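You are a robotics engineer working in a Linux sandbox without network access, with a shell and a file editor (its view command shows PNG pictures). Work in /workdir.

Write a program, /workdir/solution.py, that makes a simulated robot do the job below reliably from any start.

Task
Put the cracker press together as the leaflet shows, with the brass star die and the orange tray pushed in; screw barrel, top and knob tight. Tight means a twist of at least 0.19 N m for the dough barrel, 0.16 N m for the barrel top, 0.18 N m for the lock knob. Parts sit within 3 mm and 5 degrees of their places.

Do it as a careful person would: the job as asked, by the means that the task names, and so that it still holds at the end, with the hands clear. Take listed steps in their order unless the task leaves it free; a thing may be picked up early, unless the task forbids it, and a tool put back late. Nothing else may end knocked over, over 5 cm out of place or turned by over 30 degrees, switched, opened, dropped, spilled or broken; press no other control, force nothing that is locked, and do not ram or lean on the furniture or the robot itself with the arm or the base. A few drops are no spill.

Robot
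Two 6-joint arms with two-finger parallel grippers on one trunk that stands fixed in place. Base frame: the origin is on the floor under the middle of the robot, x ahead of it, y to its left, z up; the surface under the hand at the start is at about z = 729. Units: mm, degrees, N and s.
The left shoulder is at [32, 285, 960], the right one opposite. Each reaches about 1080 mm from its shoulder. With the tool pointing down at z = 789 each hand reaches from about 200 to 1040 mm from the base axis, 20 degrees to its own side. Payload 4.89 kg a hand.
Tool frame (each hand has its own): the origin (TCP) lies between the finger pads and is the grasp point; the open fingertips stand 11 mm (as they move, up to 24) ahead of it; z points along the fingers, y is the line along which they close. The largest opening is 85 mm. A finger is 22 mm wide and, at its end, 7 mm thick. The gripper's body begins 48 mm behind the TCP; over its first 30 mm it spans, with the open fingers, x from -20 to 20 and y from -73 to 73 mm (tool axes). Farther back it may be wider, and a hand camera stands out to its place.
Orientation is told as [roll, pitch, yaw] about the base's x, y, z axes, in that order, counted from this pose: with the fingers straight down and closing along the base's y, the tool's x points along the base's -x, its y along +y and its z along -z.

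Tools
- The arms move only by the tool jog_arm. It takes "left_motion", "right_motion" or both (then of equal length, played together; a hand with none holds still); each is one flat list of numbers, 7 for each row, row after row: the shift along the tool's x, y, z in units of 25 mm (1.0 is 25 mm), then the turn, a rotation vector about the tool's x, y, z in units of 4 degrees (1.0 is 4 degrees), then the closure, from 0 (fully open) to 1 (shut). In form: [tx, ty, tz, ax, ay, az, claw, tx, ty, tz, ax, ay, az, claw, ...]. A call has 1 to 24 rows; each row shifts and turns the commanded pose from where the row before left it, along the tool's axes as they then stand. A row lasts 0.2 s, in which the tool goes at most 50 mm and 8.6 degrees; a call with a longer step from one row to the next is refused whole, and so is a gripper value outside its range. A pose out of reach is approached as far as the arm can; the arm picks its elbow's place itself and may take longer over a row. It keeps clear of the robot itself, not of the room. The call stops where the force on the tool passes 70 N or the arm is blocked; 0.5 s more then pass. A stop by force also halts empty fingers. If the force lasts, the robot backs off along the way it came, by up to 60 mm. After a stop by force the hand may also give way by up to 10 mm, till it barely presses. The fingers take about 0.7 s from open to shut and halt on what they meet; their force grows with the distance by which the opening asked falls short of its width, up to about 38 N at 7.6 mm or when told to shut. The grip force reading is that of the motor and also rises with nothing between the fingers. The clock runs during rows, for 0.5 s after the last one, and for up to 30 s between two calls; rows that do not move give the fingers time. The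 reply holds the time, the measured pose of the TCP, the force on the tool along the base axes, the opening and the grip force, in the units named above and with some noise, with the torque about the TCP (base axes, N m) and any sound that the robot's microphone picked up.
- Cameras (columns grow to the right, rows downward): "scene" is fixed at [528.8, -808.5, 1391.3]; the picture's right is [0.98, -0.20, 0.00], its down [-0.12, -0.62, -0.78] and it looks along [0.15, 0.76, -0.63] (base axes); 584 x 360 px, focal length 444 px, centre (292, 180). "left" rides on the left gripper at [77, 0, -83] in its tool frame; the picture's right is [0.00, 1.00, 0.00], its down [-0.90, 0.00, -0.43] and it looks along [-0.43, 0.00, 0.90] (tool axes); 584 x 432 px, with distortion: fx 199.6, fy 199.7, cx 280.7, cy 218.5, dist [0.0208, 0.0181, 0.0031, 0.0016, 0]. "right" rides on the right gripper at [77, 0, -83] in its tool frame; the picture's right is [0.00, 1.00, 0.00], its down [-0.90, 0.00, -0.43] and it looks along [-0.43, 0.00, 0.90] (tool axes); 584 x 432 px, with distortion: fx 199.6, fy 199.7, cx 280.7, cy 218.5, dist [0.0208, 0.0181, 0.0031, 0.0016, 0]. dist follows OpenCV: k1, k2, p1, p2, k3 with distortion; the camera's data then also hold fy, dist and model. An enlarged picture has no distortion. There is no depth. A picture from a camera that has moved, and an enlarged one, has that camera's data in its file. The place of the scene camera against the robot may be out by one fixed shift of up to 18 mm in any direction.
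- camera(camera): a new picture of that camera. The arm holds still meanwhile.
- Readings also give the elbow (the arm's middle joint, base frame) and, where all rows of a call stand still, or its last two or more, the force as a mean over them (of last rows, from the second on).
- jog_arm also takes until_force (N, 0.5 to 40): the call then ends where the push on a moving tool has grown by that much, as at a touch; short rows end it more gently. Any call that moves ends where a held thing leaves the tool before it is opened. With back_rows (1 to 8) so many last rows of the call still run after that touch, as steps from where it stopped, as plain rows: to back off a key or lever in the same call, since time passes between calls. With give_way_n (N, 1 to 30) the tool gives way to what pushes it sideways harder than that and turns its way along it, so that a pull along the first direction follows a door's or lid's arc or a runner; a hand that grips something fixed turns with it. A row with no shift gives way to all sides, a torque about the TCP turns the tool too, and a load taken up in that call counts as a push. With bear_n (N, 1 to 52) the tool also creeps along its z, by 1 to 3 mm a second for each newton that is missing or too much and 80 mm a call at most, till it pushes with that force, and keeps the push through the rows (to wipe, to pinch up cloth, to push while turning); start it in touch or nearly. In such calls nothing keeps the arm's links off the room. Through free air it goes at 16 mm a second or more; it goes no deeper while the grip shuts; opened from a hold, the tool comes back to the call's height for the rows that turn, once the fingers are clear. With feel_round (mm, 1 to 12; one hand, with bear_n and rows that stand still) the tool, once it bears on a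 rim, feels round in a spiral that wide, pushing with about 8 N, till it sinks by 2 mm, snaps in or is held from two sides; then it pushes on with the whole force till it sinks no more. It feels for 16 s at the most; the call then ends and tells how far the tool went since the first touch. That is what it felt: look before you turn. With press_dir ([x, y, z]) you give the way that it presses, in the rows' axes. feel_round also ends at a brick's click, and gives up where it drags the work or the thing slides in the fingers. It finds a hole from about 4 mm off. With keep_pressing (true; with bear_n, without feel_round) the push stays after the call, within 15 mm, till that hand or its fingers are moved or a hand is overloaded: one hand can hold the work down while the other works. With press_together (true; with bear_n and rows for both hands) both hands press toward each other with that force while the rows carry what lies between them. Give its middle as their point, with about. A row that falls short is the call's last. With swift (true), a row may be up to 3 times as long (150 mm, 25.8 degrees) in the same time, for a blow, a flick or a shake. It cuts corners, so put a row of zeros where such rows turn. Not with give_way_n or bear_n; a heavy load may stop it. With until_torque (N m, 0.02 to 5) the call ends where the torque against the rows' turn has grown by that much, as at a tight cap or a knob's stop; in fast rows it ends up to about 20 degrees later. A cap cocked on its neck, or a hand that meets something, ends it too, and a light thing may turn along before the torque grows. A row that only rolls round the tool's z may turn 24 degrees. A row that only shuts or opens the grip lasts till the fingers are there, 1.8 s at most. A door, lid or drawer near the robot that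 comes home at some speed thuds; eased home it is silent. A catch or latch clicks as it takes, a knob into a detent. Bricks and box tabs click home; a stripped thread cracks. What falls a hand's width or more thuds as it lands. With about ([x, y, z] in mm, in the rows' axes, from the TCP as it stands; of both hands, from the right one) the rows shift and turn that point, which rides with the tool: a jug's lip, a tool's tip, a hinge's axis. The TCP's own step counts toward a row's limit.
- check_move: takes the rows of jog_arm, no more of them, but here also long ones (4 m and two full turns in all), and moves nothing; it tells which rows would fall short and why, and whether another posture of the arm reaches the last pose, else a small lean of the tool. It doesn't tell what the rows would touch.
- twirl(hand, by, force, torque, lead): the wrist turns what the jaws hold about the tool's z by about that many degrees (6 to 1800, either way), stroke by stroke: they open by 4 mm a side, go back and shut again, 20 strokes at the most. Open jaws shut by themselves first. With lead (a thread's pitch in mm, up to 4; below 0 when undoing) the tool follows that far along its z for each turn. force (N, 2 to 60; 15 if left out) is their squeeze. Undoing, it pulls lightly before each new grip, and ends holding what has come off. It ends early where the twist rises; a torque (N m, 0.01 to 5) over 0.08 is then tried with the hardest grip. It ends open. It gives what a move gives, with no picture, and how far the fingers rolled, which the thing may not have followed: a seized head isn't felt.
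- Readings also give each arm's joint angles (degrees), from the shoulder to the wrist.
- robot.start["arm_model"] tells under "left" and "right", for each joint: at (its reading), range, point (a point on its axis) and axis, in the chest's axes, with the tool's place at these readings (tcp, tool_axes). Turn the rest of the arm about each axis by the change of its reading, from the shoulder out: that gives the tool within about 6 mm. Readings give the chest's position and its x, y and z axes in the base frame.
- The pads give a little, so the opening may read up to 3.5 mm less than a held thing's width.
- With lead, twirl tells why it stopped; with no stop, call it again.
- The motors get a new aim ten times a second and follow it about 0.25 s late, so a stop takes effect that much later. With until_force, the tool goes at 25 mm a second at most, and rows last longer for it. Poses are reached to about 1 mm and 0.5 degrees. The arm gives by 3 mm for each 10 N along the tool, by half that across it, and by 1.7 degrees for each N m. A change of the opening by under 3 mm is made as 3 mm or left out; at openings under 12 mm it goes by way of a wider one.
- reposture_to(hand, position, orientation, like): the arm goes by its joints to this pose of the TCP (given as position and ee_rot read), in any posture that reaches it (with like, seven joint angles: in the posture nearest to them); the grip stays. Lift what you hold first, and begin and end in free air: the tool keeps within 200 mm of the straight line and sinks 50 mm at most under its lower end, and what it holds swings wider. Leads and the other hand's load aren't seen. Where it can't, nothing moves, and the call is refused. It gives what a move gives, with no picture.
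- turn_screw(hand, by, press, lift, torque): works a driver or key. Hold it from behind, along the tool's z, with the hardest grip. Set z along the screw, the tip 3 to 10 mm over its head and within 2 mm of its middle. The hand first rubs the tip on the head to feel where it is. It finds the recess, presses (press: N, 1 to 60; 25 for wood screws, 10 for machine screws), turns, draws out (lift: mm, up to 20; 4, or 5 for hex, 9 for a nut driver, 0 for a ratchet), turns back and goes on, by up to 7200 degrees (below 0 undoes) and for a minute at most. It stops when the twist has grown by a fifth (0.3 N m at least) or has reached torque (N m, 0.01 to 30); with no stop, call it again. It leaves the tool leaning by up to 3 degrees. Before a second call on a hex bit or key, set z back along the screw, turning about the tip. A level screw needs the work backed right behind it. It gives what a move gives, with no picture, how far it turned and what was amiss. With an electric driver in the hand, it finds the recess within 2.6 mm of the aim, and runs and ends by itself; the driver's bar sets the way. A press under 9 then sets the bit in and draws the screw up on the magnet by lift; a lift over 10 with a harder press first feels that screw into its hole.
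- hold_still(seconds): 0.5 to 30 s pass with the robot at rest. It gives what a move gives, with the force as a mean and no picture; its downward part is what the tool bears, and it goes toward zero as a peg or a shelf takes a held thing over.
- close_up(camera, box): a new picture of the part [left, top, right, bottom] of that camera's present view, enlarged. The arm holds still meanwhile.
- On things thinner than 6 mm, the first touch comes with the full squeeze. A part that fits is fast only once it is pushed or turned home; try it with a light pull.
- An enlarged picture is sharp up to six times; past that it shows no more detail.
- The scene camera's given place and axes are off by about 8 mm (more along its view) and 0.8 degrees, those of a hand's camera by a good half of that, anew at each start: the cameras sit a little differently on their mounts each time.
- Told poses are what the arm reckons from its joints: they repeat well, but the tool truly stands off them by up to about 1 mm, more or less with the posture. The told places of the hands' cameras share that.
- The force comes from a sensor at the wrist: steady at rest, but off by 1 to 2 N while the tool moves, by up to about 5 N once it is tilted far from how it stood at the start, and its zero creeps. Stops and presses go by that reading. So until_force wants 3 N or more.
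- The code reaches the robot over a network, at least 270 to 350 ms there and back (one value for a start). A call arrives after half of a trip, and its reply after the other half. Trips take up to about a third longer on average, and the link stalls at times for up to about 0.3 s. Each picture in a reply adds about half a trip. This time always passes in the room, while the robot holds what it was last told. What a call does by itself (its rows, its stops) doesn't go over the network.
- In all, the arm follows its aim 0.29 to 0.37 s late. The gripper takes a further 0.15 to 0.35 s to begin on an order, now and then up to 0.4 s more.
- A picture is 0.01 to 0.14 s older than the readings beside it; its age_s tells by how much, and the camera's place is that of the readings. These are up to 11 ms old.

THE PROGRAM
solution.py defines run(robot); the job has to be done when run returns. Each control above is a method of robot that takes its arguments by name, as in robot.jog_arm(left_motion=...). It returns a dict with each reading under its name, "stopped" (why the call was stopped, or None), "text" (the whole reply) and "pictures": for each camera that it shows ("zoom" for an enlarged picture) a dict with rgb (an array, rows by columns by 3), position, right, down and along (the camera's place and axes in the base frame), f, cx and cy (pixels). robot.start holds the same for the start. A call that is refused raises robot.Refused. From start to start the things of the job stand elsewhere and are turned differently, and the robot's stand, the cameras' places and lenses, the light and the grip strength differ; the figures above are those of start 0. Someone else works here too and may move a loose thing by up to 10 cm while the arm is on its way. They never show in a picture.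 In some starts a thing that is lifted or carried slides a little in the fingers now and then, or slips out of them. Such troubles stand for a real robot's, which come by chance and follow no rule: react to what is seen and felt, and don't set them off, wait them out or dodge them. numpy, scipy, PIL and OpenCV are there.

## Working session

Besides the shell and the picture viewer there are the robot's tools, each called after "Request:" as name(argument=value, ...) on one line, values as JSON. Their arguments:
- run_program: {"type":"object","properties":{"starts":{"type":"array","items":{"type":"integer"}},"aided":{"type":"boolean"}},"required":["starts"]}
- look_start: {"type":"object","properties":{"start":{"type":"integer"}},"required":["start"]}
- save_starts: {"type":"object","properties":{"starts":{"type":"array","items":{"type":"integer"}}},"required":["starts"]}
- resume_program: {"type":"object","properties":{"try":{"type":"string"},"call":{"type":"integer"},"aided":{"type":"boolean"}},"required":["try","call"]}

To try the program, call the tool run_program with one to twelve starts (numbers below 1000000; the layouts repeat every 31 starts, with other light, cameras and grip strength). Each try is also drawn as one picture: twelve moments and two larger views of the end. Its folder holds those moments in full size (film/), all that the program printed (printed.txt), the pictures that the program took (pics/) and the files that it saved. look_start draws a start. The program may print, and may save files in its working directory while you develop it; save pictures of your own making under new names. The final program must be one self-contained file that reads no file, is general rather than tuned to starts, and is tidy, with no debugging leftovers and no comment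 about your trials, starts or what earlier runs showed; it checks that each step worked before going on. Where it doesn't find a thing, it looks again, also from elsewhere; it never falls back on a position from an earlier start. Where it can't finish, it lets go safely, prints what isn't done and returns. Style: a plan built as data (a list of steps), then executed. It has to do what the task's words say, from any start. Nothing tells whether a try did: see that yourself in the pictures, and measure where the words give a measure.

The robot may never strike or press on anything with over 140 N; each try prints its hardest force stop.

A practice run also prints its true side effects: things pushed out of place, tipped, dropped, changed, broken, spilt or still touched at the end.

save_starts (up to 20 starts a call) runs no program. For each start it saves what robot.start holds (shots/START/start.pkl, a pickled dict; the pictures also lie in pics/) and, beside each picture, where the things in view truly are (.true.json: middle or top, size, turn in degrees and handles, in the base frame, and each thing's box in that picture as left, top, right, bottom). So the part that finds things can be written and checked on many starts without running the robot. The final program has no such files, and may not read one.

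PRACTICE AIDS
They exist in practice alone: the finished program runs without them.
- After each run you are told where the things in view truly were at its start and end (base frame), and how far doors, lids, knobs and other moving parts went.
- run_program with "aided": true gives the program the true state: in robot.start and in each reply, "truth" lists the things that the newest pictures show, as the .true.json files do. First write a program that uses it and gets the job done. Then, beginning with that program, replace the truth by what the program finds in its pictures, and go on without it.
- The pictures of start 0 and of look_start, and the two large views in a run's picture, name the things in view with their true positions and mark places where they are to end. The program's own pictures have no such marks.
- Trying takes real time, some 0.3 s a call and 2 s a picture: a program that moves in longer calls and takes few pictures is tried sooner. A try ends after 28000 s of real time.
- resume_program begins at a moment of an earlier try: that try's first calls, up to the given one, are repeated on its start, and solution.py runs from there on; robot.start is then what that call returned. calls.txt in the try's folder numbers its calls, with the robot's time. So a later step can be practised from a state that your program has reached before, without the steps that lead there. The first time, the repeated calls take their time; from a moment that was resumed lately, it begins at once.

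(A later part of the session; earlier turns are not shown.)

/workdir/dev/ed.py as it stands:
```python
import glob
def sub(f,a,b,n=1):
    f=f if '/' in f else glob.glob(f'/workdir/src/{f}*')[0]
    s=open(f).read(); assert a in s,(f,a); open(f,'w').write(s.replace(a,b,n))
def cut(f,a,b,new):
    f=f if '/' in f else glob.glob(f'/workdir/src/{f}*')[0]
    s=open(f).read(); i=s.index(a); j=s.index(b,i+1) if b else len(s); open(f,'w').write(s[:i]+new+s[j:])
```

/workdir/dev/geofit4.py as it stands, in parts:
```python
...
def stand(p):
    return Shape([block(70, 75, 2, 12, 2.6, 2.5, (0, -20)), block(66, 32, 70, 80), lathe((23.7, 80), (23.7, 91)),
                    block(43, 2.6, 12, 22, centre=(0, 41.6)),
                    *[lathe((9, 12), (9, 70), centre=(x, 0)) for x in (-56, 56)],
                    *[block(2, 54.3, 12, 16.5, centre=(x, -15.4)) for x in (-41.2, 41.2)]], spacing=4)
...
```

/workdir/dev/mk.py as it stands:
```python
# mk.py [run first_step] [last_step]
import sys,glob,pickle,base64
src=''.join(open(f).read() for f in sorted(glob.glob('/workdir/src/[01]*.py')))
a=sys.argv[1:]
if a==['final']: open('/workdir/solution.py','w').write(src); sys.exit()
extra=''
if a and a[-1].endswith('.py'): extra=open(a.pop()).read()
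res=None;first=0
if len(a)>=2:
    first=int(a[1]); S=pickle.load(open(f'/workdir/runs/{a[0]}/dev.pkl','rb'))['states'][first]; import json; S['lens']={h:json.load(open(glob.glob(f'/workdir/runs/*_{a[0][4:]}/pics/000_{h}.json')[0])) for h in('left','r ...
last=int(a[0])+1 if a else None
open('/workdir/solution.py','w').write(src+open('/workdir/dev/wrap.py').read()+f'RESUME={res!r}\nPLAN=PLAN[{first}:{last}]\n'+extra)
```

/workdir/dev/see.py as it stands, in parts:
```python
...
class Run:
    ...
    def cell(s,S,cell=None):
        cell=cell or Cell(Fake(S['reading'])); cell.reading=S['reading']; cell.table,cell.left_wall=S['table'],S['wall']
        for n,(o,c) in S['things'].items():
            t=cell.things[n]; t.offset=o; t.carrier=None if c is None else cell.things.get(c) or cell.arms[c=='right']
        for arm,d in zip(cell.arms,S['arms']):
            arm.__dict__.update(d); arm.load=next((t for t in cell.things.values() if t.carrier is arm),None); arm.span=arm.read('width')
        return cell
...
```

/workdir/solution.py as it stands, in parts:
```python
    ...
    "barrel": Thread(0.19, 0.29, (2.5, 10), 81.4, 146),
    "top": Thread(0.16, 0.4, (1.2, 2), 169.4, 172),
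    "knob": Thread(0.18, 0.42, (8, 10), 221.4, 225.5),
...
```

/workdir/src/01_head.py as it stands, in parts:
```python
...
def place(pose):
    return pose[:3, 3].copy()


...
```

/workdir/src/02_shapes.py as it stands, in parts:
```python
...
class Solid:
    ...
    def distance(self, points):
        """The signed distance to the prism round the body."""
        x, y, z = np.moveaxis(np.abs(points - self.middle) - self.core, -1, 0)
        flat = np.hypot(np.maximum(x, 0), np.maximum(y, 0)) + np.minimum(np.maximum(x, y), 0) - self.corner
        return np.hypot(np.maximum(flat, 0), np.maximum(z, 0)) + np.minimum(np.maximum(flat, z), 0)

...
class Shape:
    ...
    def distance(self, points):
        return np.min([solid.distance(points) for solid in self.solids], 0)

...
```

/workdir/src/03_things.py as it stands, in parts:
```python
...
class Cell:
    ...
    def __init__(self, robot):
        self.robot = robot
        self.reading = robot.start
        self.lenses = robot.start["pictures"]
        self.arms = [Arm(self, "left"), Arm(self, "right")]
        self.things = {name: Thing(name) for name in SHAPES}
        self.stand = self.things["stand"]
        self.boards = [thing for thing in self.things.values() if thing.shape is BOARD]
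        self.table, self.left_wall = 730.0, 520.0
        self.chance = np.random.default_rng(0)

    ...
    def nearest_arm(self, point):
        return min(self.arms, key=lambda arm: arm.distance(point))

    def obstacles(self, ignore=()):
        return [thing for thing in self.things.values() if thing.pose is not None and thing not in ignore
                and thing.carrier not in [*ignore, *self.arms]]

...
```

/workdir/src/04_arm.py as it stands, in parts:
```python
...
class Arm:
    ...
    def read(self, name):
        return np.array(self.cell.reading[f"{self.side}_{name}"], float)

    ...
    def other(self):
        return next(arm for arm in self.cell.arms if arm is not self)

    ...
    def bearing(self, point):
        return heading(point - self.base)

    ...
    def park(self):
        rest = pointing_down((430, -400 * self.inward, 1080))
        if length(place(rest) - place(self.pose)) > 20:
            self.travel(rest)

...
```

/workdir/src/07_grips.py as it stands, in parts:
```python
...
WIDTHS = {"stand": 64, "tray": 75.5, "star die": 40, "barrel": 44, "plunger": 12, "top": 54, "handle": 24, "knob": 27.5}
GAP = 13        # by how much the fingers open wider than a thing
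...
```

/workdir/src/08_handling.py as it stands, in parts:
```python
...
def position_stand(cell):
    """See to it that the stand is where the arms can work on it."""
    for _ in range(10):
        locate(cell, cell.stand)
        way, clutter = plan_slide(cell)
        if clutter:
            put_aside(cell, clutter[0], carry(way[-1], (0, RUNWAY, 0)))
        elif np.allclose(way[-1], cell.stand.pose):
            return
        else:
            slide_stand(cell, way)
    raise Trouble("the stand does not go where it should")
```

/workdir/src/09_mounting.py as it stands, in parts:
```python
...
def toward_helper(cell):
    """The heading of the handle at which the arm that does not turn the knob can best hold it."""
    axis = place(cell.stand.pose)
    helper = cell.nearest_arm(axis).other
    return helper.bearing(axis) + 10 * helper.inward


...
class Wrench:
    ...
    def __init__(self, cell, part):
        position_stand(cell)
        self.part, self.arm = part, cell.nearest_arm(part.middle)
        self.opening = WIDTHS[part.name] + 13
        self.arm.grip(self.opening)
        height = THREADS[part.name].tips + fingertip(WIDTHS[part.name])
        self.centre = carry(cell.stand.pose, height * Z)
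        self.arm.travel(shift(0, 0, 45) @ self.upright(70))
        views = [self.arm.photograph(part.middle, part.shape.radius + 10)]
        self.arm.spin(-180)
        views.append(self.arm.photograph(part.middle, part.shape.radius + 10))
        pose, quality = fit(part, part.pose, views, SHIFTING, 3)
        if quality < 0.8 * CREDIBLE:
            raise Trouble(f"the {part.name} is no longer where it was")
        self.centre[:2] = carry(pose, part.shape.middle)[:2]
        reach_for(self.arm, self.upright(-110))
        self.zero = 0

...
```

```bash
cd /workdir && sed -n '/^== 4/,/^!!/p' runs/042_start18/log.txt | sed 's/  */ /g' | cut -c1-330; grep -h "reach" runs/04[02]_*/log.txt runs/039*/log.txt | grep -v reach_for | sed 's/  */ /g' | cut -c1-300 | head -20
```

```text
== 4 screw the barrel tight 158 cpu 33
159 430s r park.travel 24 [ 431. -398.6 347.8] [0.2 0.2 0. ] F [-0.4 1. -0.6] Tz 0.01 w 57.4 
160 431s r park.travel 1 [ 429.4 -399.8 348.7] [ 0.2 0.2 -0.1] F [-0.4 0.1 0.2] Tz 0.0 w 57.4 
161 436s l face.travel 19 [753.7 109.1 228.6] [-31.6 -5.5 -20.1] F [-1.8 -1.8 1. ] Tz 0.12 w 52.5 
163 442s l face.travel 23 [ 635.1 -114.6 207.2] [ 35.7 14. -58.8] F [ 0.8 0.1 -0.3] Tz 0.08 w 52.5 
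 #67 pin_down stand q 0.85 [705.8 7.9 46.2] tilt 0.0 yaw -115.1 
 #68 pin_down stand q 0.85 [705.8 7.9 46.2] tilt 0.0 yaw -115.1 
 #69 pin_down stand q 0.85 [705.8 7.9 46.2] tilt 0.0 yaw -115.1 
165 444s r __init__.grip 1 [ 429.4 -399.7 348.6] [0.2 0.2 0. ] F [0.3 0.8 0.2] Tz 0.02 w 57.4 
166 447s r __init__.travel 24 [ 556. -316.9 430. ] [-0.2 0.1 -3.6] F [-0.3 0. -0.2] Tz -0.01 w 57.4 right hand out of reach, approached as far as the arm can: row 10 (row 10: the arm would meet the other arm; short by 22.0 mm and 2.0 degrees)
!! the right arm fell short of its aim
166 447s r __init__.travel 24 [ 556. -316.9 430. ] [-0.2 0.1 -3.6] F [-0.3 0. -0.2] Tz -0.01 w 57.4 right hand out of reach, approached as far as the arm can: row 10 (row 10: the arm would meet the other arm; short by 22.0 mm and 2.0 degrees)
175 476s r __init__.travel 9 [720.9 -3.6 242.2] [ -0.2 0.2 -47.9] F [-0.3 -0.3 -0.1] Tz 0.02 w 57.4 right hand out of reach, approached as far as the arm can: row 7 (row 7: the arm would meet the other arm; short by 18.0 mm and 0.0 degrees)
212 555s r __init__.travel 9 [722.9 -1.8 223.5] [ -0.2 0.2 -47.9] F [-0.4 0. 0.2] Tz 0.02 w 57.4 right hand out of reach, approached as far as the arm can: row 8 (row 8: the arm would meet the other arm; short by 9.0 mm and 0.0 degrees)
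224 591s r __init__.travel 24 [ 556.2 -320.8 429.8] [-0.1 -0.4 -3.3] F [-0.7 0.1 0.4] Tz 0.0 w 57.4 right hand out of reach, approached as far as the arm can: row 10 (row 10: the arm would meet the other arm; short by 20.0 mm and 2.0 degrees)
```

```bash
cd /workdir && cat > tmp/e.py <<'E'
exec(open('/workdir/dev/ed.py').read())
sub('03','''        self.things = {name''','''        self.driver = self.arms[1]
        self.things = {name''')
sub('03','''    def obstacles(''','''    def appoint_driver(self):
        """Leave the screwing to the other arm if that is clearly nearer to the press."""
        axis = place(self.stand.pose)
        if self.driver.other.distance(axis) < self.driver.distance(axis) - 2.5:
            self.driver = self.driver.other

    def obstacles(''')
sub('08','''cell.stand.pose):
            return
''','''cell.stand.pose):
            return cell.appoint_driver()
''')
sub('09','''    axis = place(cell.stand.pose)
    helper = cell.nearest_arm(axis).other
    return helper.bearing(axis) + 10 * helper.inward
''','''    helper = cell.driver.other
    return helper.bearing(place(cell.stand.pose)) + 10 * helper.inward
''')
sub('09','''part, cell.nearest_arm(part.middle)
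        self.opening = WIDTHS[part.name] + 13
''','''part, cell.driver
        self.opening = WIDTHS[part.name] + GAP
        self.arm.other.park()
''')
E
python tmp/e.py; for s in 7; do for r in runs/042_*; do o=$(bash dev/tq ${r#runs/} $s | grep ' grip ' | tail -2 | sed 's/.* z[0-9.]* //; s/-\?[0-9]*://g' | cut -c1-110|tr '\n' '|'); [ -n "$o" ] && echo "  ${r#runs/0??_start} $o"; done; done; grep -c leant runs/042*/log.txt;  python dev/mk.py final
```

```text
  16 -.03 .2 .21 .21 .24 .25 .28 .29 .29 .29 .27 .2 .27 .31 .31 .33 .33 .3 .32 .49|-.01 .38|
  17 -.01 .21 .22 .24 .24 .26 .28 .27 .28 .28 .29 .34 .35 .33 .32 .33 .71|.0 .83|
  19 -.01 .2 .23 .24 .24 .27 .28 .27 .28 .29 .27 .34 .34 .33 .35 .39|-.02 .55|
  199 .03 .26 .29 .3 .31 .32 .33 .32 .32 .32 .38 .37 .55|.02 .64|
  20 -.03 .19 .21 .23 .23 .26 .24 .24 .25 .25 .25 .31 .31 .32 .32 .33 .3 .21 .19 .18 .3|-.04 .29 .37|
runs/042_start16/log.txt:0
runs/042_start17/log.txt:0
runs/042_start18/log.txt:0
runs/042_start19/log.txt:0
runs/042_start199/log.txt:0
runs/042_start20/log.txt:0
```

```bash
cd /workdir && sed -i 's/Thread(0.16, 0.4, (1.2, 2)/Thread(0.16, 0.4, (1.2, 1.4)/' src/09* && python dev/mk.py final && python -c "import ast;ast.parse(open('/workdir/solution.py').read())"
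```

```text
(no output)
```

Request:
run_program(starts=[49,21,22,23,24,25])

```text
start 49: the program ran to its end; ended at 1736 s after 640 calls; force stops 0; side effects: none; picture: runs/043_start49/film.png
truly, at the start (base frame, mm): press stand middle [706.0, 8.0, 783.0], turned -115.0 degrees; catch tray middle [829.0, 281.0, 754.0], turned -87.0 degrees; star die middle [701.0, 217.0, 751.0], turned -172.0 degrees; plunger middle [750.0, 137.0, 810.0], turned -60.0 degrees; plunger handle middle [606.0, -173.0, 753.0], turned 129.0 degrees; dough barrel middle [802.0, -195.0, 771.0], turned 7.0 degrees; barrel top middle [737.0, -326.0, 752.0], turned -40.0 degrees; lock knob middle [714.0, -204.0, 753.0], turned 47.0 degrees; press parts board middle [723.0, -207.0, 741.0], turned -92.0 degrees; ribbon die middle [620.0, 276.0, 751.0], turned -67.0 degrees; press parts board middle [708.0, 227.0, 741.0], turned -92.0 degrees; brown mailer left inner wall middle [636.0, -517.0, 738.0], turned to 0.0 degrees (shut 90.0, open 0.0); brown mailer left wall top middle [635.0, -546.0, 738.0], turned to 0.0 degrees (shut 90.0, open 0.0); brown mailer left outer wall middle [633.0, -576.0, 738.0], turned to 0.0 degrees (shut 90.0, open 0.0); brown mailer left front ear middle [547.0, -575.0, 738.0], turned to -0.0 degrees (shut 90.0, open 0.0)
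truly, at the end (base frame, mm): press stand middle [706.0, 8.0, 783.0], turned -115.0 degrees; catch tray middle [706.0, 7.0, 758.0], turned -115.0 degrees; star die middle [724.0, -1.0, 831.0], turned -115.0 degrees; plunger middle [724.0, -1.0, 903.0], turned -27.0 degrees; plunger handle middle [724.0, -1.0, 950.0], turned -116.0 degrees; dough barrel middle [724.0, -1.0, 868.0], turned 149.0 degrees; barrel top middle [724.0, -1.0, 917.0], turned 110.0 degrees; lock knob middle [724.0, -1.0, 966.0], turned -126.0 degrees; ribbon die middle [620.0, 276.0, 751.0], turned -67.0 degrees; brown mailer left front ear middle [547.0, -575.0, 738.0], turned to -0.0 degrees (shut 90.0, open 0.0); brown mailer left inner wall middle [636.0, -517.0, 738.0], turned to 0.0 degrees (shut 90.0, open 0.0); brown mailer left wall top middle [635.0, -546.0, 738.0], turned to 0.0 degrees (shut 90.0, open 0.0); brown mailer left outer wall middle [633.0, -576.0, 738.0], turned to 0.0 degrees (shut 90.0, open 0.0)
truly, parts that move: brown mailer left inner wall turns from 90 (shut) to 0 (open) degrees: 0 at the start, 0 to 0 on the way, 0 at the end; brown mailer left wall top turns from 90 (shut) to 0 (open) degrees: 0 at the start, 0 to 0 on the way, 0 at the end; brown mailer left outer wall turns from 90 (shut) to 0 (open) degrees: 0 at the start, 0 to 0 on the way, 0 at the end; brown mailer left front ear turns from 90 (shut) to 0 (open) degrees: -0 at the start, -0 to -0 on the way, -0 at the end; brown mailer left back ear turns from 90 (shut) to 0 (open) degrees: 0 at the start, 0 to 0 on the way, 0 at the end; brown mailer left lid wing turns from 90 (shut) to 0 (open) degrees: 0 at the start, 0 to 0 on the way, 0 at the end; brown mailer lid turns from 90 (shut) to 0 (open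) degrees: -0 at the start, -0 to -0 on the way, -0 at the end
The press is assembled.

start 21: the program ran to its end; ended at 1609 s after 620 calls; force stops 0; side effects: none; picture: runs/043_start21/film.png
truly, at the start (base frame, mm): press stand middle [779.0, 24.0, 783.0], turned -89.0 degrees; catch tray middle [822.0, 304.0, 754.0], turned -120.0 degrees; star die middle [556.0, 115.0, 748.0], turned -178.0 degrees; plunger middle [658.0, 177.0, 810.0], turned -31.0 degrees; plunger handle middle [632.0, -229.0, 753.0], turned 35.0 degrees; dough barrel middle [863.0, -264.0, 771.0], turned -17.0 degrees; barrel top middle [694.0, -322.0, 755.0], turned -107.0 degrees; lock knob middle [855.0, -90.0, 745.0], turned -176.0 degrees; ribbon die middle [614.0, 253.0, 751.0], turned -64.0 degrees; press parts board middle [705.0, 210.0, 741.0], turned -89.0 degrees; brown mailer left inner wall middle [678.0, -526.0, 738.0], turned to 0.0 degrees (shut 90.0, open 0.0); press parts board middle [768.0, -213.0, 741.0], turned -86.0 degrees; brown mailer left wall top middle [679.0, -555.0, 738.0], turned to 0.0 degrees (shut 90.0, open 0.0); brown mailer left front ear middle [594.0, -591.0, 738.0], turned to -0.0 degrees (shut 90.0, open 0.0); brown mailer left outer wall middle [681.0, -585.0, 738.0], turned to 0.0 degrees (shut 90.0, open 0.0); brown mailer left back ear middle [767.0, -585.0, 738.0], turned to 0.0 degrees (shut 90.0, open 0.0)
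truly, at the end (base frame, mm): press stand middle [779.0, 24.0, 783.0], turned -89.0 degrees; catch tray middle [780.0, 24.0, 758.0], turned 90.0 degrees; star die middle [799.0, 25.0, 831.0], turned -29.0 degrees; plunger middle [799.0, 24.0, 903.0], turned 89.0 degrees; plunger handle middle [799.0, 24.0, 950.0], turned 89.0 degrees; dough barrel middle [799.0, 24.0, 868.0], turned 167.0 degrees; barrel top middle [799.0, 24.0, 917.0], turned 33.0 degrees; lock knob middle [799.0, 24.0, 966.0], turned 9.0 degrees; ribbon die middle [614.0, 253.0, 751.0], turned -64.0 degrees; brown mailer left front ear middle [594.0, -591.0, 738.0], turned to -0.0 degrees (shut 90.0, open 0.0); brown mailer left inner wall middle [678.0, -526.0, 738.0], turned to 0.0 degrees (shut 90.0, open 0.0); brown mailer left wall top middle [679.0, -555.0, 738.0], turned to 0.0 degrees (shut 90.0, open 0.0)
truly, parts that move: brown mailer left inner wall turns from 90 (shut) to 0 (open) degrees: 0 at the start, 0 to 0 on the way, 0 at the end; brown mailer left wall top turns from 90 (shut) to 0 (open) degrees: 0 at the start, 0 to 0 on the way, 0 at the end; brown mailer left front ear turns from 90 (shut) to 0 (open) degrees: -0 at the start, -0 to -0 on the way, -0 at the end; brown mailer left outer wall turns from 90 (shut) to 0 (open) degrees: 0 at the start, 0 to 0 on the way, 0 at the end; brown mailer left back ear turns from 90 (shut) to 0 (open) degrees: 0 at the start, 0 to 0 on the way, 0 at the end; brown mailer left lid wing turns from 90 (shut) to 0 (open) degrees: 0 at the start, 0 to 0 on the way, 0 at the end; brown mailer tuck flap turns from 90 (shut) to 0 (open) degrees: -0 at the start, -0 to -0 on the way, -0 at the end; brown mailer lid turns from 90 (shut) to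 0 (open) degrees: -0 at the start, -0 to -0 on the way, -0 at the end
The press is assembled.

start 22: the program ran to its end; ended at 2513 s after 994 calls; force stops 0; side effects: none; picture: runs/043_start22/film.png
truly, at the start (base frame, mm): press stand middle [876.0, 24.0, 785.0], turned 88.0 degrees; catch tray middle [951.0, 325.0, 756.0], turned 39.0 degrees; star die middle [885.0, 174.0, 754.0], turned 97.0 degrees; plunger middle [960.0, 196.0, 813.0], turned -124.0 degrees; plunger handle middle [692.0, -93.0, 755.0], turned -1.0 degrees; dough barrel middle [893.0, -152.0, 773.0], turned -149.0 degrees; barrel top middle [703.0, -225.0, 758.0], turned 174.0 degrees; lock knob middle [778.0, -244.0, 756.0], turned 150.0 degrees; ribbon die middle [761.0, 299.0, 754.0], turned -70.0 degrees; press parts board middle [786.0, -203.0, 743.0], turned -100.0 degrees; press parts board middle [847.0, 247.0, 743.0], turned -95.0 degrees
truly, at the end (base frame, mm): press stand middle [769.0, 38.0, 785.0], turned 19.0 degrees; catch tray middle [768.0, 39.0, 760.0], turned 19.0 degrees; star die middle [762.0, 57.0, 834.0], turned 79.0 degrees; plunger middle [763.0, 57.0, 906.0], turned -71.0 degrees; plunger handle middle [763.0, 57.0, 952.0], turned 19.0 degrees; dough barrel middle [762.0, 57.0, 870.0], turned 71.0 degrees; barrel top middle [762.0, 57.0, 919.0], turned 38.0 degrees; lock knob middle [763.0, 57.0, 969.0], turned 34.0 degrees; brown mailer left front ear middle [600.0, -562.0, 741.0], turned to -0.0 degrees (shut 90.0, open 0.0); brown mailer left inner wall middle [694.0, -510.0, 741.0], turned to 0.0 degrees (shut 90.0, open 0.0)
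truly, parts that move: brown mailer left front ear turns from 90 (shut) to 0 (open) degrees: -0 at the start, -0 to -0 on the way, -0 at the end; brown mailer left inner wall turns from 90 (shut) to 0 (open) degrees: 0 at the start, 0 to 0 on the way, 0 at the end; brown mailer left wall top turns from 90 (shut) to 0 (open) degrees: 0 at the start, 0 to 0 on the way, 0 at the end; brown mailer left outer wall turns from 90 (shut) to 0 (open) degrees: 0 at the start, 0 to 0 on the way, 0 at the end; brown mailer left back ear turns from 90 (shut) to 0 (open) degrees: 0 at the start, 0 to 0 on the way, 0 at the end; brown mailer left lid wing turns from 90 (shut) to 0 (open) degrees: 0 at the start, 0 to 0 on the way, 0 at the end; brown mailer back wall turns from 90 (shut) to 0 (open) degrees: -0 at the start, -0 to -0 on the way, -0 at the end; brown mailer front wall turns from 90 (shut) to 0 (open) degrees: 0 at the start, 0 to 0 on the way, 0 at the end
slide the tray in: the stand is no longer where it was
slide the tray in: the tray has slid in the fingers
slide the tray in: the fingers did not close squarely on the tray
slide the tray in: the fingers did not close squarely on the tray
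lay the star die in the ring: the star die slipped out of the fingers
put the plunger in the barrel: the plunger slipped out of the fingers
set the knob on the stud: the knob slipped out of the fingers
The press is assembled.

start 23: the program ran to its end; ended at 1698 s after 636 calls; force stops 0; side effects: none; picture: runs/043_start23/film.png
truly, at the start (base frame, mm): press stand middle [773.0, 56.0, 769.0], turned -72.0 degrees; catch tray middle [901.0, 359.0, 740.0], turned -127.0 degrees; star die middle [804.0, 254.0, 737.0], turned -157.0 degrees; plunger middle [920.0, 183.0, 796.0], turned -54.0 degrees; plunger handle middle [668.0, -234.0, 737.0], turned -108.0 degrees; dough barrel middle [957.0, -144.0, 752.0], turned -15.0 degrees; barrel top middle [835.0, -209.0, 742.0], turned 21.0 degrees; lock knob middle [874.0, -129.0, 739.0], turned 39.0 degrees; ribbon die middle [732.0, 327.0, 737.0], turned -67.0 degrees; press parts board middle [820.0, 279.0, 727.0], turned -92.0 degrees; press parts board middle [815.0, -214.0, 727.0], turned -77.0 degrees; brown mailer left inner wall middle [816.0, -483.0, 724.0], turned to 0.0 degrees (shut 90.0, open 0.0); brown mailer left wall top middle [819.0, -512.0, 724.0], turned to 0.0 degrees (shut 90.0, open 0.0); brown mailer left front ear middle [737.0, -555.0, 724.0], turned to -0.0 degrees (shut 90.0, open 0.0); brown mailer left outer wall middle [823.0, -542.0, 724.0], turned to 0.0 degrees (shut 90.0, open 0.0); brown mailer left back ear middle [909.0, -535.0, 724.0], turned to 0.0 degrees (shut 90.0, open 0.0)
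truly, at the end (base frame, mm): press stand middle [773.0, 55.0, 769.0], turned -72.0 degrees; catch tray middle [774.0, 55.0, 744.0], turned -72.0 degrees; star die middle [792.0, 61.0, 817.0], turned 48.0 degrees; plunger middle [792.0, 61.0, 889.0], turned 18.0 degrees; plunger handle middle [792.0, 61.0, 936.0], turned 107.0 degrees; dough barrel middle [792.0, 62.0, 854.0], turned 103.0 degrees; barrel top middle [792.0, 62.0, 903.0], turned -97.0 degrees; lock knob middle [792.0, 61.0, 952.0], turned -92.0 degrees
truly, parts that move: brown mailer left inner wall turns from 90 (shut) to 0 (open) degrees: 0 at the start, 0 to 0 on the way, 0 at the end; brown mailer left wall top turns from 90 (shut) to 0 (open) degrees: 0 at the start, 0 to 0 on the way, 0 at the end; brown mailer left front ear turns from 90 (shut) to 0 (open) degrees: -0 at the start, -0 to -0 on the way, -0 at the end; brown mailer left outer wall turns from 90 (shut) to 0 (open) degrees: 0 at the start, 0 to 0 on the way, 0 at the end; brown mailer left back ear turns from 90 (shut) to 0 (open) degrees: 0 at the start, 0 to 0 on the way, 0 at the end; brown mailer left lid wing turns from 90 (shut) to 0 (open) degrees: 0 at the start, 0 to 0 on the way, 0 at the end; brown mailer lid turns from 90 (shut) to 0 (open) degrees: -0 at the start, -0 to -0 on the way, -0 at the end; brown mailer back wall turns from 90 (shut) to 0 (open) degrees: -0 at the start, -0 to -0 on the way, -0 at the end
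set the barrel on the ring: the barrel is no longer where it was
The press is assembled.

start 24: the program ran to its end; ended at 1825 s after 683 calls; force stops 0; side effects: none; picture: runs/043_start24/film.png
truly, at the start (base frame, mm): press stand middle [760.0, 33.0, 770.0], turned -6.0 degrees; catch tray middle [860.0, 360.0, 741.0], turned 41.0 degrees; star die middle [776.0, 254.0, 738.0], turned -52.0 degrees; plunger middle [879.0, 209.0, 797.0], turned -118.0 degrees; plunger handle middle [675.0, -262.0, 739.0], turned -81.0 degrees; dough barrel middle [733.0, -123.0, 758.0], turned -8.0 degrees; barrel top middle [788.0, -209.0, 743.0], turned -140.0 degrees; lock knob middle [567.0, -189.0, 736.0], turned -37.0 degrees; press parts board middle [718.0, -162.0, 728.0], turned -96.0 degrees; ribbon die middle [706.0, 345.0, 738.0], turned -74.0 degrees; press parts board middle [787.0, 286.0, 728.0], turned -99.0 degrees; brown mailer left inner wall middle [634.0, -482.0, 725.0], turned to 0.0 degrees (shut 90.0, open 0.0); brown mailer left wall top middle [631.0, -512.0, 725.0], turned to 0.0 degrees (shut 90.0, open 0.0); brown mailer left front ear middle [541.0, -535.0, 725.0], turned to -0.0 degrees (shut 90.0, open 0.0); brown mailer left outer wall middle [628.0, -541.0, 725.0], turned to 0.0 degrees (shut 90.0, open 0.0)
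truly, at the end (base frame, mm): press stand middle [665.0, 101.0, 770.0], turned -6.0 degrees; catch tray middle [664.0, 102.0, 745.0], turned 174.0 degrees; star die middle [667.0, 121.0, 818.0], turned 54.0 degrees; plunger middle [667.0, 121.0, 890.0], turned 174.0 degrees; plunger handle middle [667.0, 121.0, 937.0], turned -5.0 degrees; dough barrel middle [667.0, 121.0, 855.0], turned 106.0 degrees; barrel top middle [667.0, 121.0, 904.0], turned 16.0 degrees; lock knob middle [667.0, 121.0, 953.0], turned -174.0 degrees; brown mailer left front ear middle [541.0, -535.0, 725.0], turned to -0.0 degrees (shut 90.0, open 0.0); brown mailer left inner wall middle [634.0, -482.0, 725.0], turned to 0.0 degrees (shut 90.0, open 0.0); brown mailer left wall top middle [631.0, -512.0, 725.0], turned to 0.0 degrees (shut 90.0, open 0.0); brown mailer left outer wall middle [628.0, -541.0, 725.0], turned to 0.0 degrees (shut 90.0, open 0.0); ribbon die middle [706.0, 345.0, 738.0], turned -74.0 degrees; brown mailer front wall middle [528.0, -657.0, 725.0], turned to 0.0 degrees (shut 90.0, open 0.0)
truly, parts that move: brown mailer left inner wall turns from 90 (shut) to 0 (open) degrees: 0 at the start, 0 to 0 on the way, 0 at the end; brown mailer left wall top turns from 90 (shut) to 0 (open) degrees: 0 at the start, 0 to 0 on the way, 0 at the end; brown mailer left front ear turns from 90 (shut) to 0 (open) degrees: -0 at the start, -0 to -0 on the way, -0 at the end; brown mailer left outer wall turns from 90 (shut) to 0 (open) degrees: 0 at the start, 0 to 0 on the way, 0 at the end; brown mailer front wall turns from 90 (shut) to 0 (open) degrees: 0 at the start, 0 to 0 on the way, 0 at the end; brown mailer left back ear turns from 90 (shut) to 0 (open) degrees: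 0 at the start, 0 to 0 on the way, 0 at the end; brown mailer left lid wing turns from 90 (shut) to 0 (open) degrees: 0 at the start, 0 to 0 on the way, 0 at the end; brown mailer back wall turns from 90 (shut) to 0 (open) degrees: -0 at the start, -0 to -0 on the way, -0 at the end
slide the tray in: the stand is no longer where it was
The press is assembled.

start 25: the program ran to its end; ended at 1729 s after 678 calls; force stops 0; side effects: none; picture: runs/043_start25/film.png
truly, at the start (base frame, mm): press stand middle [671.0, -25.0, 776.0], turned 94.0 degrees; catch tray middle [731.0, 314.0, 747.0], turned 120.0 degrees; star die middle [737.0, 163.0, 744.0], turned -42.0 degrees; plunger middle [932.0, 312.0, 741.0], turned -82.0 degrees; plunger handle middle [600.0, -218.0, 746.0], turned 132.0 degrees; dough barrel middle [786.0, -361.0, 761.0], turned -160.0 degrees; barrel top middle [753.0, -236.0, 749.0], turned 133.0 degrees; lock knob middle [601.0, -337.0, 743.0], turned -126.0 degrees; brown mailer left inner wall middle [632.0, -546.0, 731.0], turned to 0.0 degrees (shut 90.0, open 0.0); brown mailer left wall top middle [630.0, -575.0, 731.0], turned to 0.0 degrees (shut 90.0, open 0.0); ribbon die middle [618.0, 273.0, 744.0], turned -60.0 degrees; press parts board middle [738.0, -256.0, 734.0], turned -102.0 degrees; press parts board middle [712.0, 236.0, 734.0], turned -85.0 degrees; brown mailer left front ear middle [542.0, -603.0, 731.0], turned to -0.0 degrees (shut 90.0, open 0.0); brown mailer left outer wall middle [629.0, -605.0, 731.0], turned to 0.0 degrees (shut 90.0, open 0.0); brown mailer left back ear middle [715.0, -613.0, 731.0], turned to 0.0 degrees (shut 90.0, open 0.0)
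truly, at the end (base frame, mm): press stand middle [671.0, -25.0, 776.0], turned 94.0 degrees; catch tray middle [670.0, -24.0, 751.0], turned 93.0 degrees; star die middle [652.0, -26.0, 824.0], turned 94.0 degrees; plunger middle [651.0, -26.0, 896.0], turned 3.0 degrees; plunger handle middle [651.0, -26.0, 943.0], turned -87.0 degrees; dough barrel middle [651.0, -26.0, 861.0], turned -149.0 degrees; barrel top middle [651.0, -26.0, 910.0], turned -119.0 degrees; lock knob middle [651.0, -26.0, 959.0], turned -38.0 degrees; ribbon die middle [618.0, 273.0, 744.0], turned -60.0 degrees; brown mailer left front ear middle [542.0, -603.0, 731.0], turned to -0.0 degrees (shut 90.0, open 0.0); brown mailer left inner wall middle [632.0, -546.0, 731.0], turned to 0.0 degrees (shut 90.0, open 0.0); brown mailer left wall top middle [630.0, -575.0, 731.0], turned to 0.0 degrees (shut 90.0, open 0.0)
truly, parts that move: brown mailer left inner wall turns from 90 (shut) to 0 (open) degrees: 0 at the start, 0 to 0 on the way, 0 at the end; brown mailer left wall top turns from 90 (shut) to 0 (open) degrees: 0 at the start, 0 to 0 on the way, 0 at the end; brown mailer left front ear turns from 90 (shut) to 0 (open) degrees: -0 at the start, -0 to -0 on the way, -0 at the end; brown mailer left outer wall turns from 90 (shut) to 0 (open) degrees: 0 at the start, 0 to 0 on the way, 0 at the end; brown mailer left back ear turns from 90 (shut) to 0 (open) degrees: 0 at the start, 0 to 0 on the way, 0 at the end; brown mailer left lid wing turns from 90 (shut) to 0 (open) degrees: 0 at the start, 0 to 0 on the way, 0 at the end; brown mailer lid turns from 90 (shut) to 0 (open) degrees: -0 at the start, -0 to -0 on the way, -0 at the end; brown mailer back wall turns from 90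 (shut) to 0 (open) degrees: -0 at the start, -0 to -0 on the way, -0 at the end
The press is assembled.
```

```bash
cd /workdir && ls && wc -l solution.py && cp solution.py /tmp/sol_before.py && python dev/mk.py final && cmp solution.py /tmp/sol_before.py && echo same; ls runs | tail -5
```

```text
dev
pics
runs
shots
solution.py
src
start0
tmp
tools
1810 solution.py
same
043_start22
043_start23
043_start24
043_start25
043_start49
```

Request:
run_program(starts=[26,27,28,29,30])

```text
start 26: the program ran to its end; ended at 1306 s after 484 calls; force stops 0; side effects: none; picture: runs/044_start26/film.png
truly, at the start (base frame, mm): press stand middle [866.0, 5.0, 768.0], turned 153.0 degrees; catch tray middle [862.0, 303.0, 739.0], turned 40.0 degrees; star die middle [726.0, 169.0, 737.0], turned 0.0 degrees; plunger middle [821.0, 183.0, 796.0], turned -172.0 degrees; plunger handle middle [933.0, -160.0, 738.0], turned -177.0 degrees; dough barrel middle [961.0, -215.0, 752.0], turned 66.0 degrees; barrel top middle [677.0, -124.0, 740.0], turned 63.0 degrees; lock knob middle [852.0, -332.0, 734.0], turned 98.0 degrees; ribbon die middle [679.0, 275.0, 737.0], turned -68.0 degrees; press parts board middle [804.0, -217.0, 726.0], turned -93.0 degrees; press parts board middle [766.0, 225.0, 726.0], turned -93.0 degrees; brown mailer left inner wall middle [732.0, -524.0, 724.0], turned to 0.0 degrees (shut 90.0, open 0.0); brown mailer left wall top middle [731.0, -553.0, 724.0], turned to 0.0 degrees (shut 90.0, open 0.0); brown mailer left outer wall middle [729.0, -583.0, 724.0], turned to 0.0 degrees (shut 90.0, open 0.0); brown mailer left front ear middle [643.0, -583.0, 724.0], turned to -0.0 degrees (shut 90.0, open 0.0);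 brown mailer left back ear middle [816.0, -589.0, 724.0], turned to 0.0 degrees (shut 90.0, open 0.0)
truly, at the end (base frame, mm): press stand middle [795.0, 3.0, 768.0], turned 153.0 degrees; catch tray middle [825.0, 225.0, 739.0], turned -180.0 degrees; star die middle [726.0, 169.0, 737.0], turned 0.0 degrees; plunger middle [663.0, 171.0, 796.0], turned -179.0 degrees; plunger handle middle [933.0, -160.0, 738.0], turned -177.0 degrees; dough barrel middle [961.0, -215.0, 752.0], turned 66.0 degrees; barrel top middle [677.0, -124.0, 740.0], turned 63.0 degrees; lock knob middle [852.0, -332.0, 734.0], turned 98.0 degrees; ribbon die middle [679.0, 275.0, 737.0], turned -68.0 degrees
truly, parts that move: brown mailer left inner wall turns from 90 (shut) to 0 (open) degrees: 0 at the start, 0 to 0 on the way, 0 at the end; brown mailer left wall top turns from 90 (shut) to 0 (open) degrees: 0 at the start, 0 to 0 on the way, 0 at the end; brown mailer left outer wall turns from 90 (shut) to 0 (open) degrees: 0 at the start, 0 to 0 on the way, 0 at the end; brown mailer left front ear turns from 90 (shut) to 0 (open) degrees: -0 at the start, -0 to -0 on the way, -0 at the end; brown mailer left back ear turns from 90 (shut) to 0 (open) degrees: 0 at the start, 0 to 0 on the way, 0 at the end
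slide the tray in: the left arm fell short of its aim
slide the tray in: the left arm fell short of its aim
slide the tray in: the left arm fell short of its aim
slide the tray in: the left arm fell short of its aim
slide the tray in: the tray does not go in
slide the tray in: the left arm fell short of its aim
slide the tray in: the left arm fell short of its aim
slide the tray in: the left arm fell short of its aim
Not done: slide the tray in; lay the star die in the ring; set the barrel on the ring; screw the barrel tight; put the plunger in the barrel; set the top on the barrel; screw the top tight; find how the shank is turned; put the handle on the shank; set the knob on the stud; screw the knob tight; turn the handle along the bridge; see that the tray is still in

start 27: the program ran to its end; ended at 1535 s after 583 calls; force stops 0; side effects: none; picture: runs/044_start27/film.png
truly, at the start (base frame, mm): press stand middle [897.0, 138.0, 783.0], turned -99.0 degrees; catch tray middle [889.0, 458.0, 754.0], turned 139.0 degrees; star die middle [715.0, 279.0, 750.0], turned -105.0 degrees; plunger middle [904.0, 342.0, 811.0], turned 46.0 degrees; plunger handle middle [998.0, -71.0, 745.0], turned 91.0 degrees; dough barrel middle [710.0, 0.0, 767.0], turned -119.0 degrees; barrel top middle [834.0, -94.0, 756.0], turned -17.0 degrees; lock knob middle [781.0, 15.0, 754.0], turned -106.0 degrees; ribbon die middle [737.0, 386.0, 752.0], turned -46.0 degrees; press parts board middle [838.0, -78.0, 741.0], turned -87.0 degrees; brown mailer left inner wall middle [818.0, -393.0, 739.0], turned to 0.0 degrees (shut 90.0, open 0.0); brown mailer left front ear middle [736.0, -461.0, 739.0], turned to -0.0 degrees (shut 90.0, open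 0.0); brown mailer left wall top middle [820.0, -422.0, 739.0], turned to 0.0 degrees (shut 90.0, open 0.0); press parts board middle [837.0, 372.0, 741.0], turned -71.0 degrees; brown mailer left outer wall middle [822.0, -452.0, 739.0], turned to 0.0 degrees (shut 90.0, open 0.0)
truly, at the end (base frame, mm): press stand middle [801.0, 136.0, 783.0], turned -102.0 degrees; catch tray middle [802.0, 136.0, 758.0], turned 78.0 degrees; star die middle [821.0, 133.0, 832.0], turned 18.0 degrees; plunger middle [821.0, 133.0, 904.0], turned 49.0 degrees; plunger handle middle [974.0, 10.0, 745.0], turned 86.0 degrees; dough barrel middle [821.0, 132.0, 868.0], turned -167.0 degrees; barrel top middle [821.0, 132.0, 917.0], turned 32.0 degrees; lock knob middle [762.0, 16.0, 754.0], turned -105.0 degrees; ribbon die middle [737.0, 386.0, 752.0], turned -46.0 degrees
truly, parts that move: brown mailer left inner wall turns from 90 (shut) to 0 (open) degrees: 0 at the start, 0 to 0 on the way, 0 at the end; brown mailer left front ear turns from 90 (shut) to 0 (open) degrees: -0 at the start, -0 to -0 on the way, -0 at the end; brown mailer left wall top turns from 90 (shut) to 0 (open) degrees: 0 at the start, 0 to 0 on the way, 0 at the end; brown mailer left outer wall turns from 90 (shut) to 0 (open) degrees: 0 at the start, 0 to 0 on the way, 0 at the end; brown mailer left back ear turns from 90 (shut) to 0 (open) degrees: 0 at the start, 0 to 0 on the way, 0 at the end; brown mailer left lid wing turns from 90 (shut) to 0 (open) degrees: 0 at the start, 0 to 0 on the way, 0 at the end; brown mailer lid turns from 90 (shut) to 0 (open) degrees: -0 at the start, -0 to -0 on the way, -0 at the end; brown mailer back wall turns from 90 (shut) to 0 (open) degrees: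 -0 at the start, -0 to -0 on the way, -0 at the end
put the handle on the shank: there is no way to get at the handle
put the handle on the shank: there is no way to get at the handle
put the handle on the shank: there is no way to get at the handle
put the handle on the shank: there is no way to get at the handle
put the handle on the shank: there is no way to get at the handle
put the handle on the shank: there is no way to get at the handle
put the handle on the shank: there is no way to get at the handle
put the handle on the shank: there is no way to get at the handle
Not done: put the handle on the shank; set the knob on the stud; screw the knob tight; turn the handle along the bridge; see that the tray is still in

start 28: the program ran to its end; ended at 1872 s after 841 calls; force stops 0; side effects: none; picture: runs/044_start28/film.png
truly, at the start (base frame, mm): press stand middle [740.0, -70.0, 771.0], turned -84.0 degrees; catch tray middle [843.0, 224.0, 742.0], turned 55.0 degrees; star die middle [882.0, 33.0, 736.0], turned 149.0 degrees; plunger middle [729.0, 92.0, 799.0], turned -84.0 degrees; plunger handle middle [583.0, -369.0, 741.0], turned -119.0 degrees; dough barrel middle [898.0, -314.0, 751.0], turned -20.0 degrees; barrel top middle [724.0, -384.0, 744.0], turned 116.0 degrees; lock knob middle [776.0, -271.0, 742.0], turned -13.0 degrees; press parts board middle [708.0, -287.0, 729.0], turned -97.0 degrees; brown mailer left inner wall middle [661.0, -589.0, 727.0], turned to 0.0 degrees (shut 90.0, open 0.0); ribbon die middle [658.0, 197.0, 740.0], turned -73.0 degrees; brown mailer left wall top middle [659.0, -619.0, 727.0], turned to 0.0 degrees (shut 90.0, open 0.0); press parts board middle [741.0, 140.0,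 729.0], turned -98.0 degrees; brown mailer left front ear middle [571.0, -648.0, 727.0], turned to -0.0 degrees (shut 90.0, open 0.0); brown mailer left outer wall middle [658.0, -648.0, 727.0], turned to 0.0 degrees (shut 90.0, open 0.0); brown mailer left back ear middle [745.0, -655.0, 727.0], turned to 0.0 degrees (shut 90.0, open 0.0)
truly, at the end (base frame, mm): press stand middle [740.0, -70.0, 771.0], turned -84.0 degrees; catch tray middle [741.0, -71.0, 746.0], turned -84.0 degrees; star die middle [760.0, -68.0, 820.0], turned 156.0 degrees; plunger middle [760.0, -68.0, 892.0], turned -174.0 degrees; plunger handle middle [196.0, -98.0, 58.0], turned 159.0 degrees; dough barrel middle [760.0, -68.0, 856.0], turned 40.0 degrees; barrel top middle [760.0, -68.0, 905.0], turned -174.0 degrees; lock knob middle [776.0, -271.0, 742.0], turned -13.0 degrees
truly, parts that move: brown mailer left inner wall turns from 90 (shut) to 0 (open) degrees: 0 at the start, 0 to 0 on the way, 0 at the end; brown mailer left wall top turns from 90 (shut) to 0 (open) degrees: 0 at the start, 0 to 0 on the way, 0 at the end; brown mailer left front ear turns from 90 (shut) to 0 (open) degrees: -0 at the start, -0 to -0 on the way, -0 at the end; brown mailer left outer wall turns from 90 (shut) to 0 (open) degrees: 0 at the start, 0 to 0 on the way, 0 at the end; brown mailer left back ear turns from 90 (shut) to 0 (open) degrees: 0 at the start, 0 to 0 on the way, 0 at the end; brown mailer left lid wing turns from 90 (shut) to 0 (open) degrees: 0 at the start, 0 to 0 on the way, 0 at the end; brown mailer tuck flap turns from 90 (shut) to 0 (open) degrees: -0 at the start, -0 to -0 on the way, -0 at the end; brown mailer back wall turns from 90 (shut) to 0 (open) degrees: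 -0 at the start, -0 to -0 on the way, -0 at the end
slide the tray in: the tray slipped out of the fingers
set the top on the barrel: the top slipped out of the fingers
put the handle on the shank: the handle slipped out of the fingers
put the handle on the shank: the handle is not to be found
put the handle on the shank: the handle is not to be found
put the handle on the shank: the handle is not to be found
put the handle on the shank: the handle is not to be found
put the handle on the shank: the handle is not to be found
put the handle on the shank: the handle is not to be found
put the handle on the shank: the handle is not to be found
Not done: put the handle on the shank; set the knob on the stud; screw the knob tight; turn the handle along the bridge; see that the tray is still in

start 29: the program ran to its end; ended at 1991 s after 890 calls; force stops 0; side effects: press handle on the floor; picture: runs/044_start29/film.png
truly, at the start (base frame, mm): press stand middle [660.0, -10.0, 771.0], turned -8.0 degrees; catch tray middle [715.0, 269.0, 742.0], turned 10.0 degrees; star die middle [851.0, 91.0, 736.0], turned -149.0 degrees; plunger middle [835.0, 230.0, 798.0], turned 108.0 degrees; plunger handle middle [604.0, -295.0, 741.0], turned 92.0 degrees; dough barrel middle [839.0, -233.0, 757.0], turned -4.0 degrees; barrel top middle [698.0, -205.0, 744.0], turned 85.0 degrees; lock knob middle [640.0, -135.0, 741.0], turned 154.0 degrees; ribbon die middle [610.0, 238.0, 739.0], turned -63.0 degrees; press parts board middle [702.0, 196.0, 729.0], turned -88.0 degrees; press parts board middle [718.0, -223.0, 729.0], turned -84.0 degrees; brown mailer left inner wall middle [684.0, -551.0, 726.0], turned to 0.0 degrees (shut 90.0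, open 0.0); brown mailer left wall top middle [685.0, -580.0, 726.0], turned to 0.0 degrees (shut 90.0, open 0.0); brown mailer left front ear middle [600.0, -615.0, 726.0], turned to -0.0 degrees (shut 90.0, open 0.0); brown mailer left outer wall middle [686.0, -610.0, 726.0], turned to 0.0 degrees (shut 90.0, open 0.0); brown mailer left back ear middle [773.0, -610.0, 726.0], turned to 0.0 degrees (shut 90.0, open 0.0)
truly, at the end (base frame, mm): press stand middle [755.0, 3.0, 771.0], turned 5.0 degrees; catch tray middle [756.0, 4.0, 746.0], turned 5.0 degrees; star die middle [754.0, 23.0, 819.0], turned -115.0 degrees; plunger middle [754.0, 23.0, 891.0], turned 94.0 degrees; plunger handle middle [-109.0, -990.0, 3.0], turned -122.0 degrees; dough barrel middle [753.0, 23.0, 856.0], turned 150.0 degrees; barrel top middle [753.0, 23.0, 905.0], turned 55.0 degrees; lock knob middle [640.0, -135.0, 741.0], turned 154.0 degrees; ribbon die middle [610.0, 238.0, 739.0], turned -63.0 degrees; brown mailer left front ear middle [600.0, -615.0, 726.0], turned to -0.0 degrees (shut 90.0, open 0.0)
truly, parts that move: brown mailer left inner wall turns from 90 (shut) to 0 (open) degrees: 0 at the start, 0 to 0 on the way, 0 at the end; brown mailer left wall top turns from 90 (shut) to 0 (open) degrees: 0 at the start, 0 to 0 on the way, 0 at the end; brown mailer left front ear turns from 90 (shut) to 0 (open) degrees: -0 at the start, -0 to -0 on the way, -0 at the end; brown mailer left outer wall turns from 90 (shut) to 0 (open) degrees: 0 at the start, 0 to 0 on the way, 0 at the end; brown mailer left back ear turns from 90 (shut) to 0 (open) degrees: 0 at the start, 0 to 0 on the way, 0 at the end; brown mailer left lid wing turns from 90 (shut) to 0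 (open) degrees: 0 at the start, 0 to 0 on the way, 0 at the end; brown mailer front wall turns from 90 (shut) to 0 (open) degrees: 0 at the start, 0 to 0 on the way, 0 at the end; brown mailer back wall turns from 90 (shut) to 0 (open) degrees: -0 at the start, -0 to -0 on the way, -0 at the end
put the handle on the shank: the handle slipped out of the fingers
put the handle on the shank: the handle is not to be found
put the handle on the shank: the handle is not to be found
put the handle on the shank: the handle is not to be found
put the handle on the shank: the handle is not to be found
put the handle on the shank: the handle is not to be found
put the handle on the shank: the handle is not to be found
put the handle on the shank: the handle is not to be found
Not done: put the handle on the shank; set the knob on the stud; screw the knob tight; turn the handle along the bridge; see that the tray is still in

start 30: the program ran to its end; ended at 1585 s after 605 calls; force stops 0; side effects: none; picture: runs/044_start30/film.png
truly, at the start (base frame, mm): press stand middle [872.0, -9.0, 776.0], turned -91.0 degrees; catch tray middle [882.0, 330.0, 746.0], turned 172.0 degrees; star die middle [782.0, 168.0, 744.0], turned 96.0 degrees; plunger middle [700.0, 127.0, 803.0], turned -169.0 degrees; plunger handle middle [668.0, -128.0, 746.0], turned -109.0 degrees; dough barrel middle [764.0, -225.0, 764.0], turned 113.0 degrees; barrel top middle [875.0, -299.0, 749.0], turned 70.0 degrees; lock knob middle [757.0, -318.0, 746.0], turned 50.0 degrees; ribbon die middle [691.0, 266.0, 744.0], turned -64.0 degrees; press parts board middle [782.0, 223.0, 734.0], turned -89.0 degrees; press parts board middle [787.0, -224.0, 734.0], turned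 -101.0 degrees; brown mailer left inner wall middle [735.0, -522.0, 731.0], turned to 0.0 degrees (shut 90.0, open 0.0); brown mailer left front ear middle [645.0, -580.0, 731.0], turned to -0.0 degrees (shut 90.0, open 0.0); brown mailer left wall top middle [733.0, -551.0, 731.0], turned to 0.0 degrees (shut 90.0, open 0.0)
truly, at the end (base frame, mm): press stand middle [758.0, 21.0, 776.0], turned -83.0 degrees; catch tray middle [759.0, 20.0, 751.0], turned 97.0 degrees; star die middle [778.0, 23.0, 824.0], turned 157.0 degrees; plunger middle [778.0, 23.0, 896.0], turned -84.0 degrees; plunger handle middle [778.0, 23.0, 943.0], turned -84.0 degrees; dough barrel middle [778.0, 23.0, 861.0], turned 178.0 degrees; barrel top middle [778.0, 23.0, 910.0], turned 118.0 degrees; lock knob middle [778.0, 23.0, 959.0], turned -46.0 degrees; ribbon die middle [691.0, 266.0, 744.0], turned -64.0 degrees; brown mailer left front ear middle [645.0, -580.0, 731.0], turned to -0.0 degrees (shut 90.0, open 0.0)
truly, parts that move: brown mailer left inner wall turns from 90 (shut) to 0 (open) degrees: 0 at the start, 0 to 0 on the way, 0 at the end; brown mailer left front ear turns from 90 (shut) to 0 (open) degrees: -0 at the start, -0 to -0 on the way, -0 at the end; brown mailer left wall top turns from 90 (shut) to 0 (open) degrees: 0 at the start, 0 to 0 on the way, 0 at the end; brown mailer left back ear turns from 90 (shut) to 0 (open) degrees: 0 at the start, 0 to 0 on the way, 0 at the end; brown mailer left outer wall turns from 90 (shut) to 0 (open) degrees: 0 at the start, 0 to 0 on the way, 0 at the end; brown mailer left lid wing turns from 90 (shut) to 0 (open) degrees: 0 at the start, 0 to 0 on the way, 0 at the end; brown mailer back wall turns from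 90 (shut) to 0 (open) degrees: -0 at the start, -0 to -0 on the way, -0 at the end; brown mailer lid turns from 90 (shut) to 0 (open) degrees: -0 at the start, -0 to -0 on the way, -0 at the end
The press is assembled.
```

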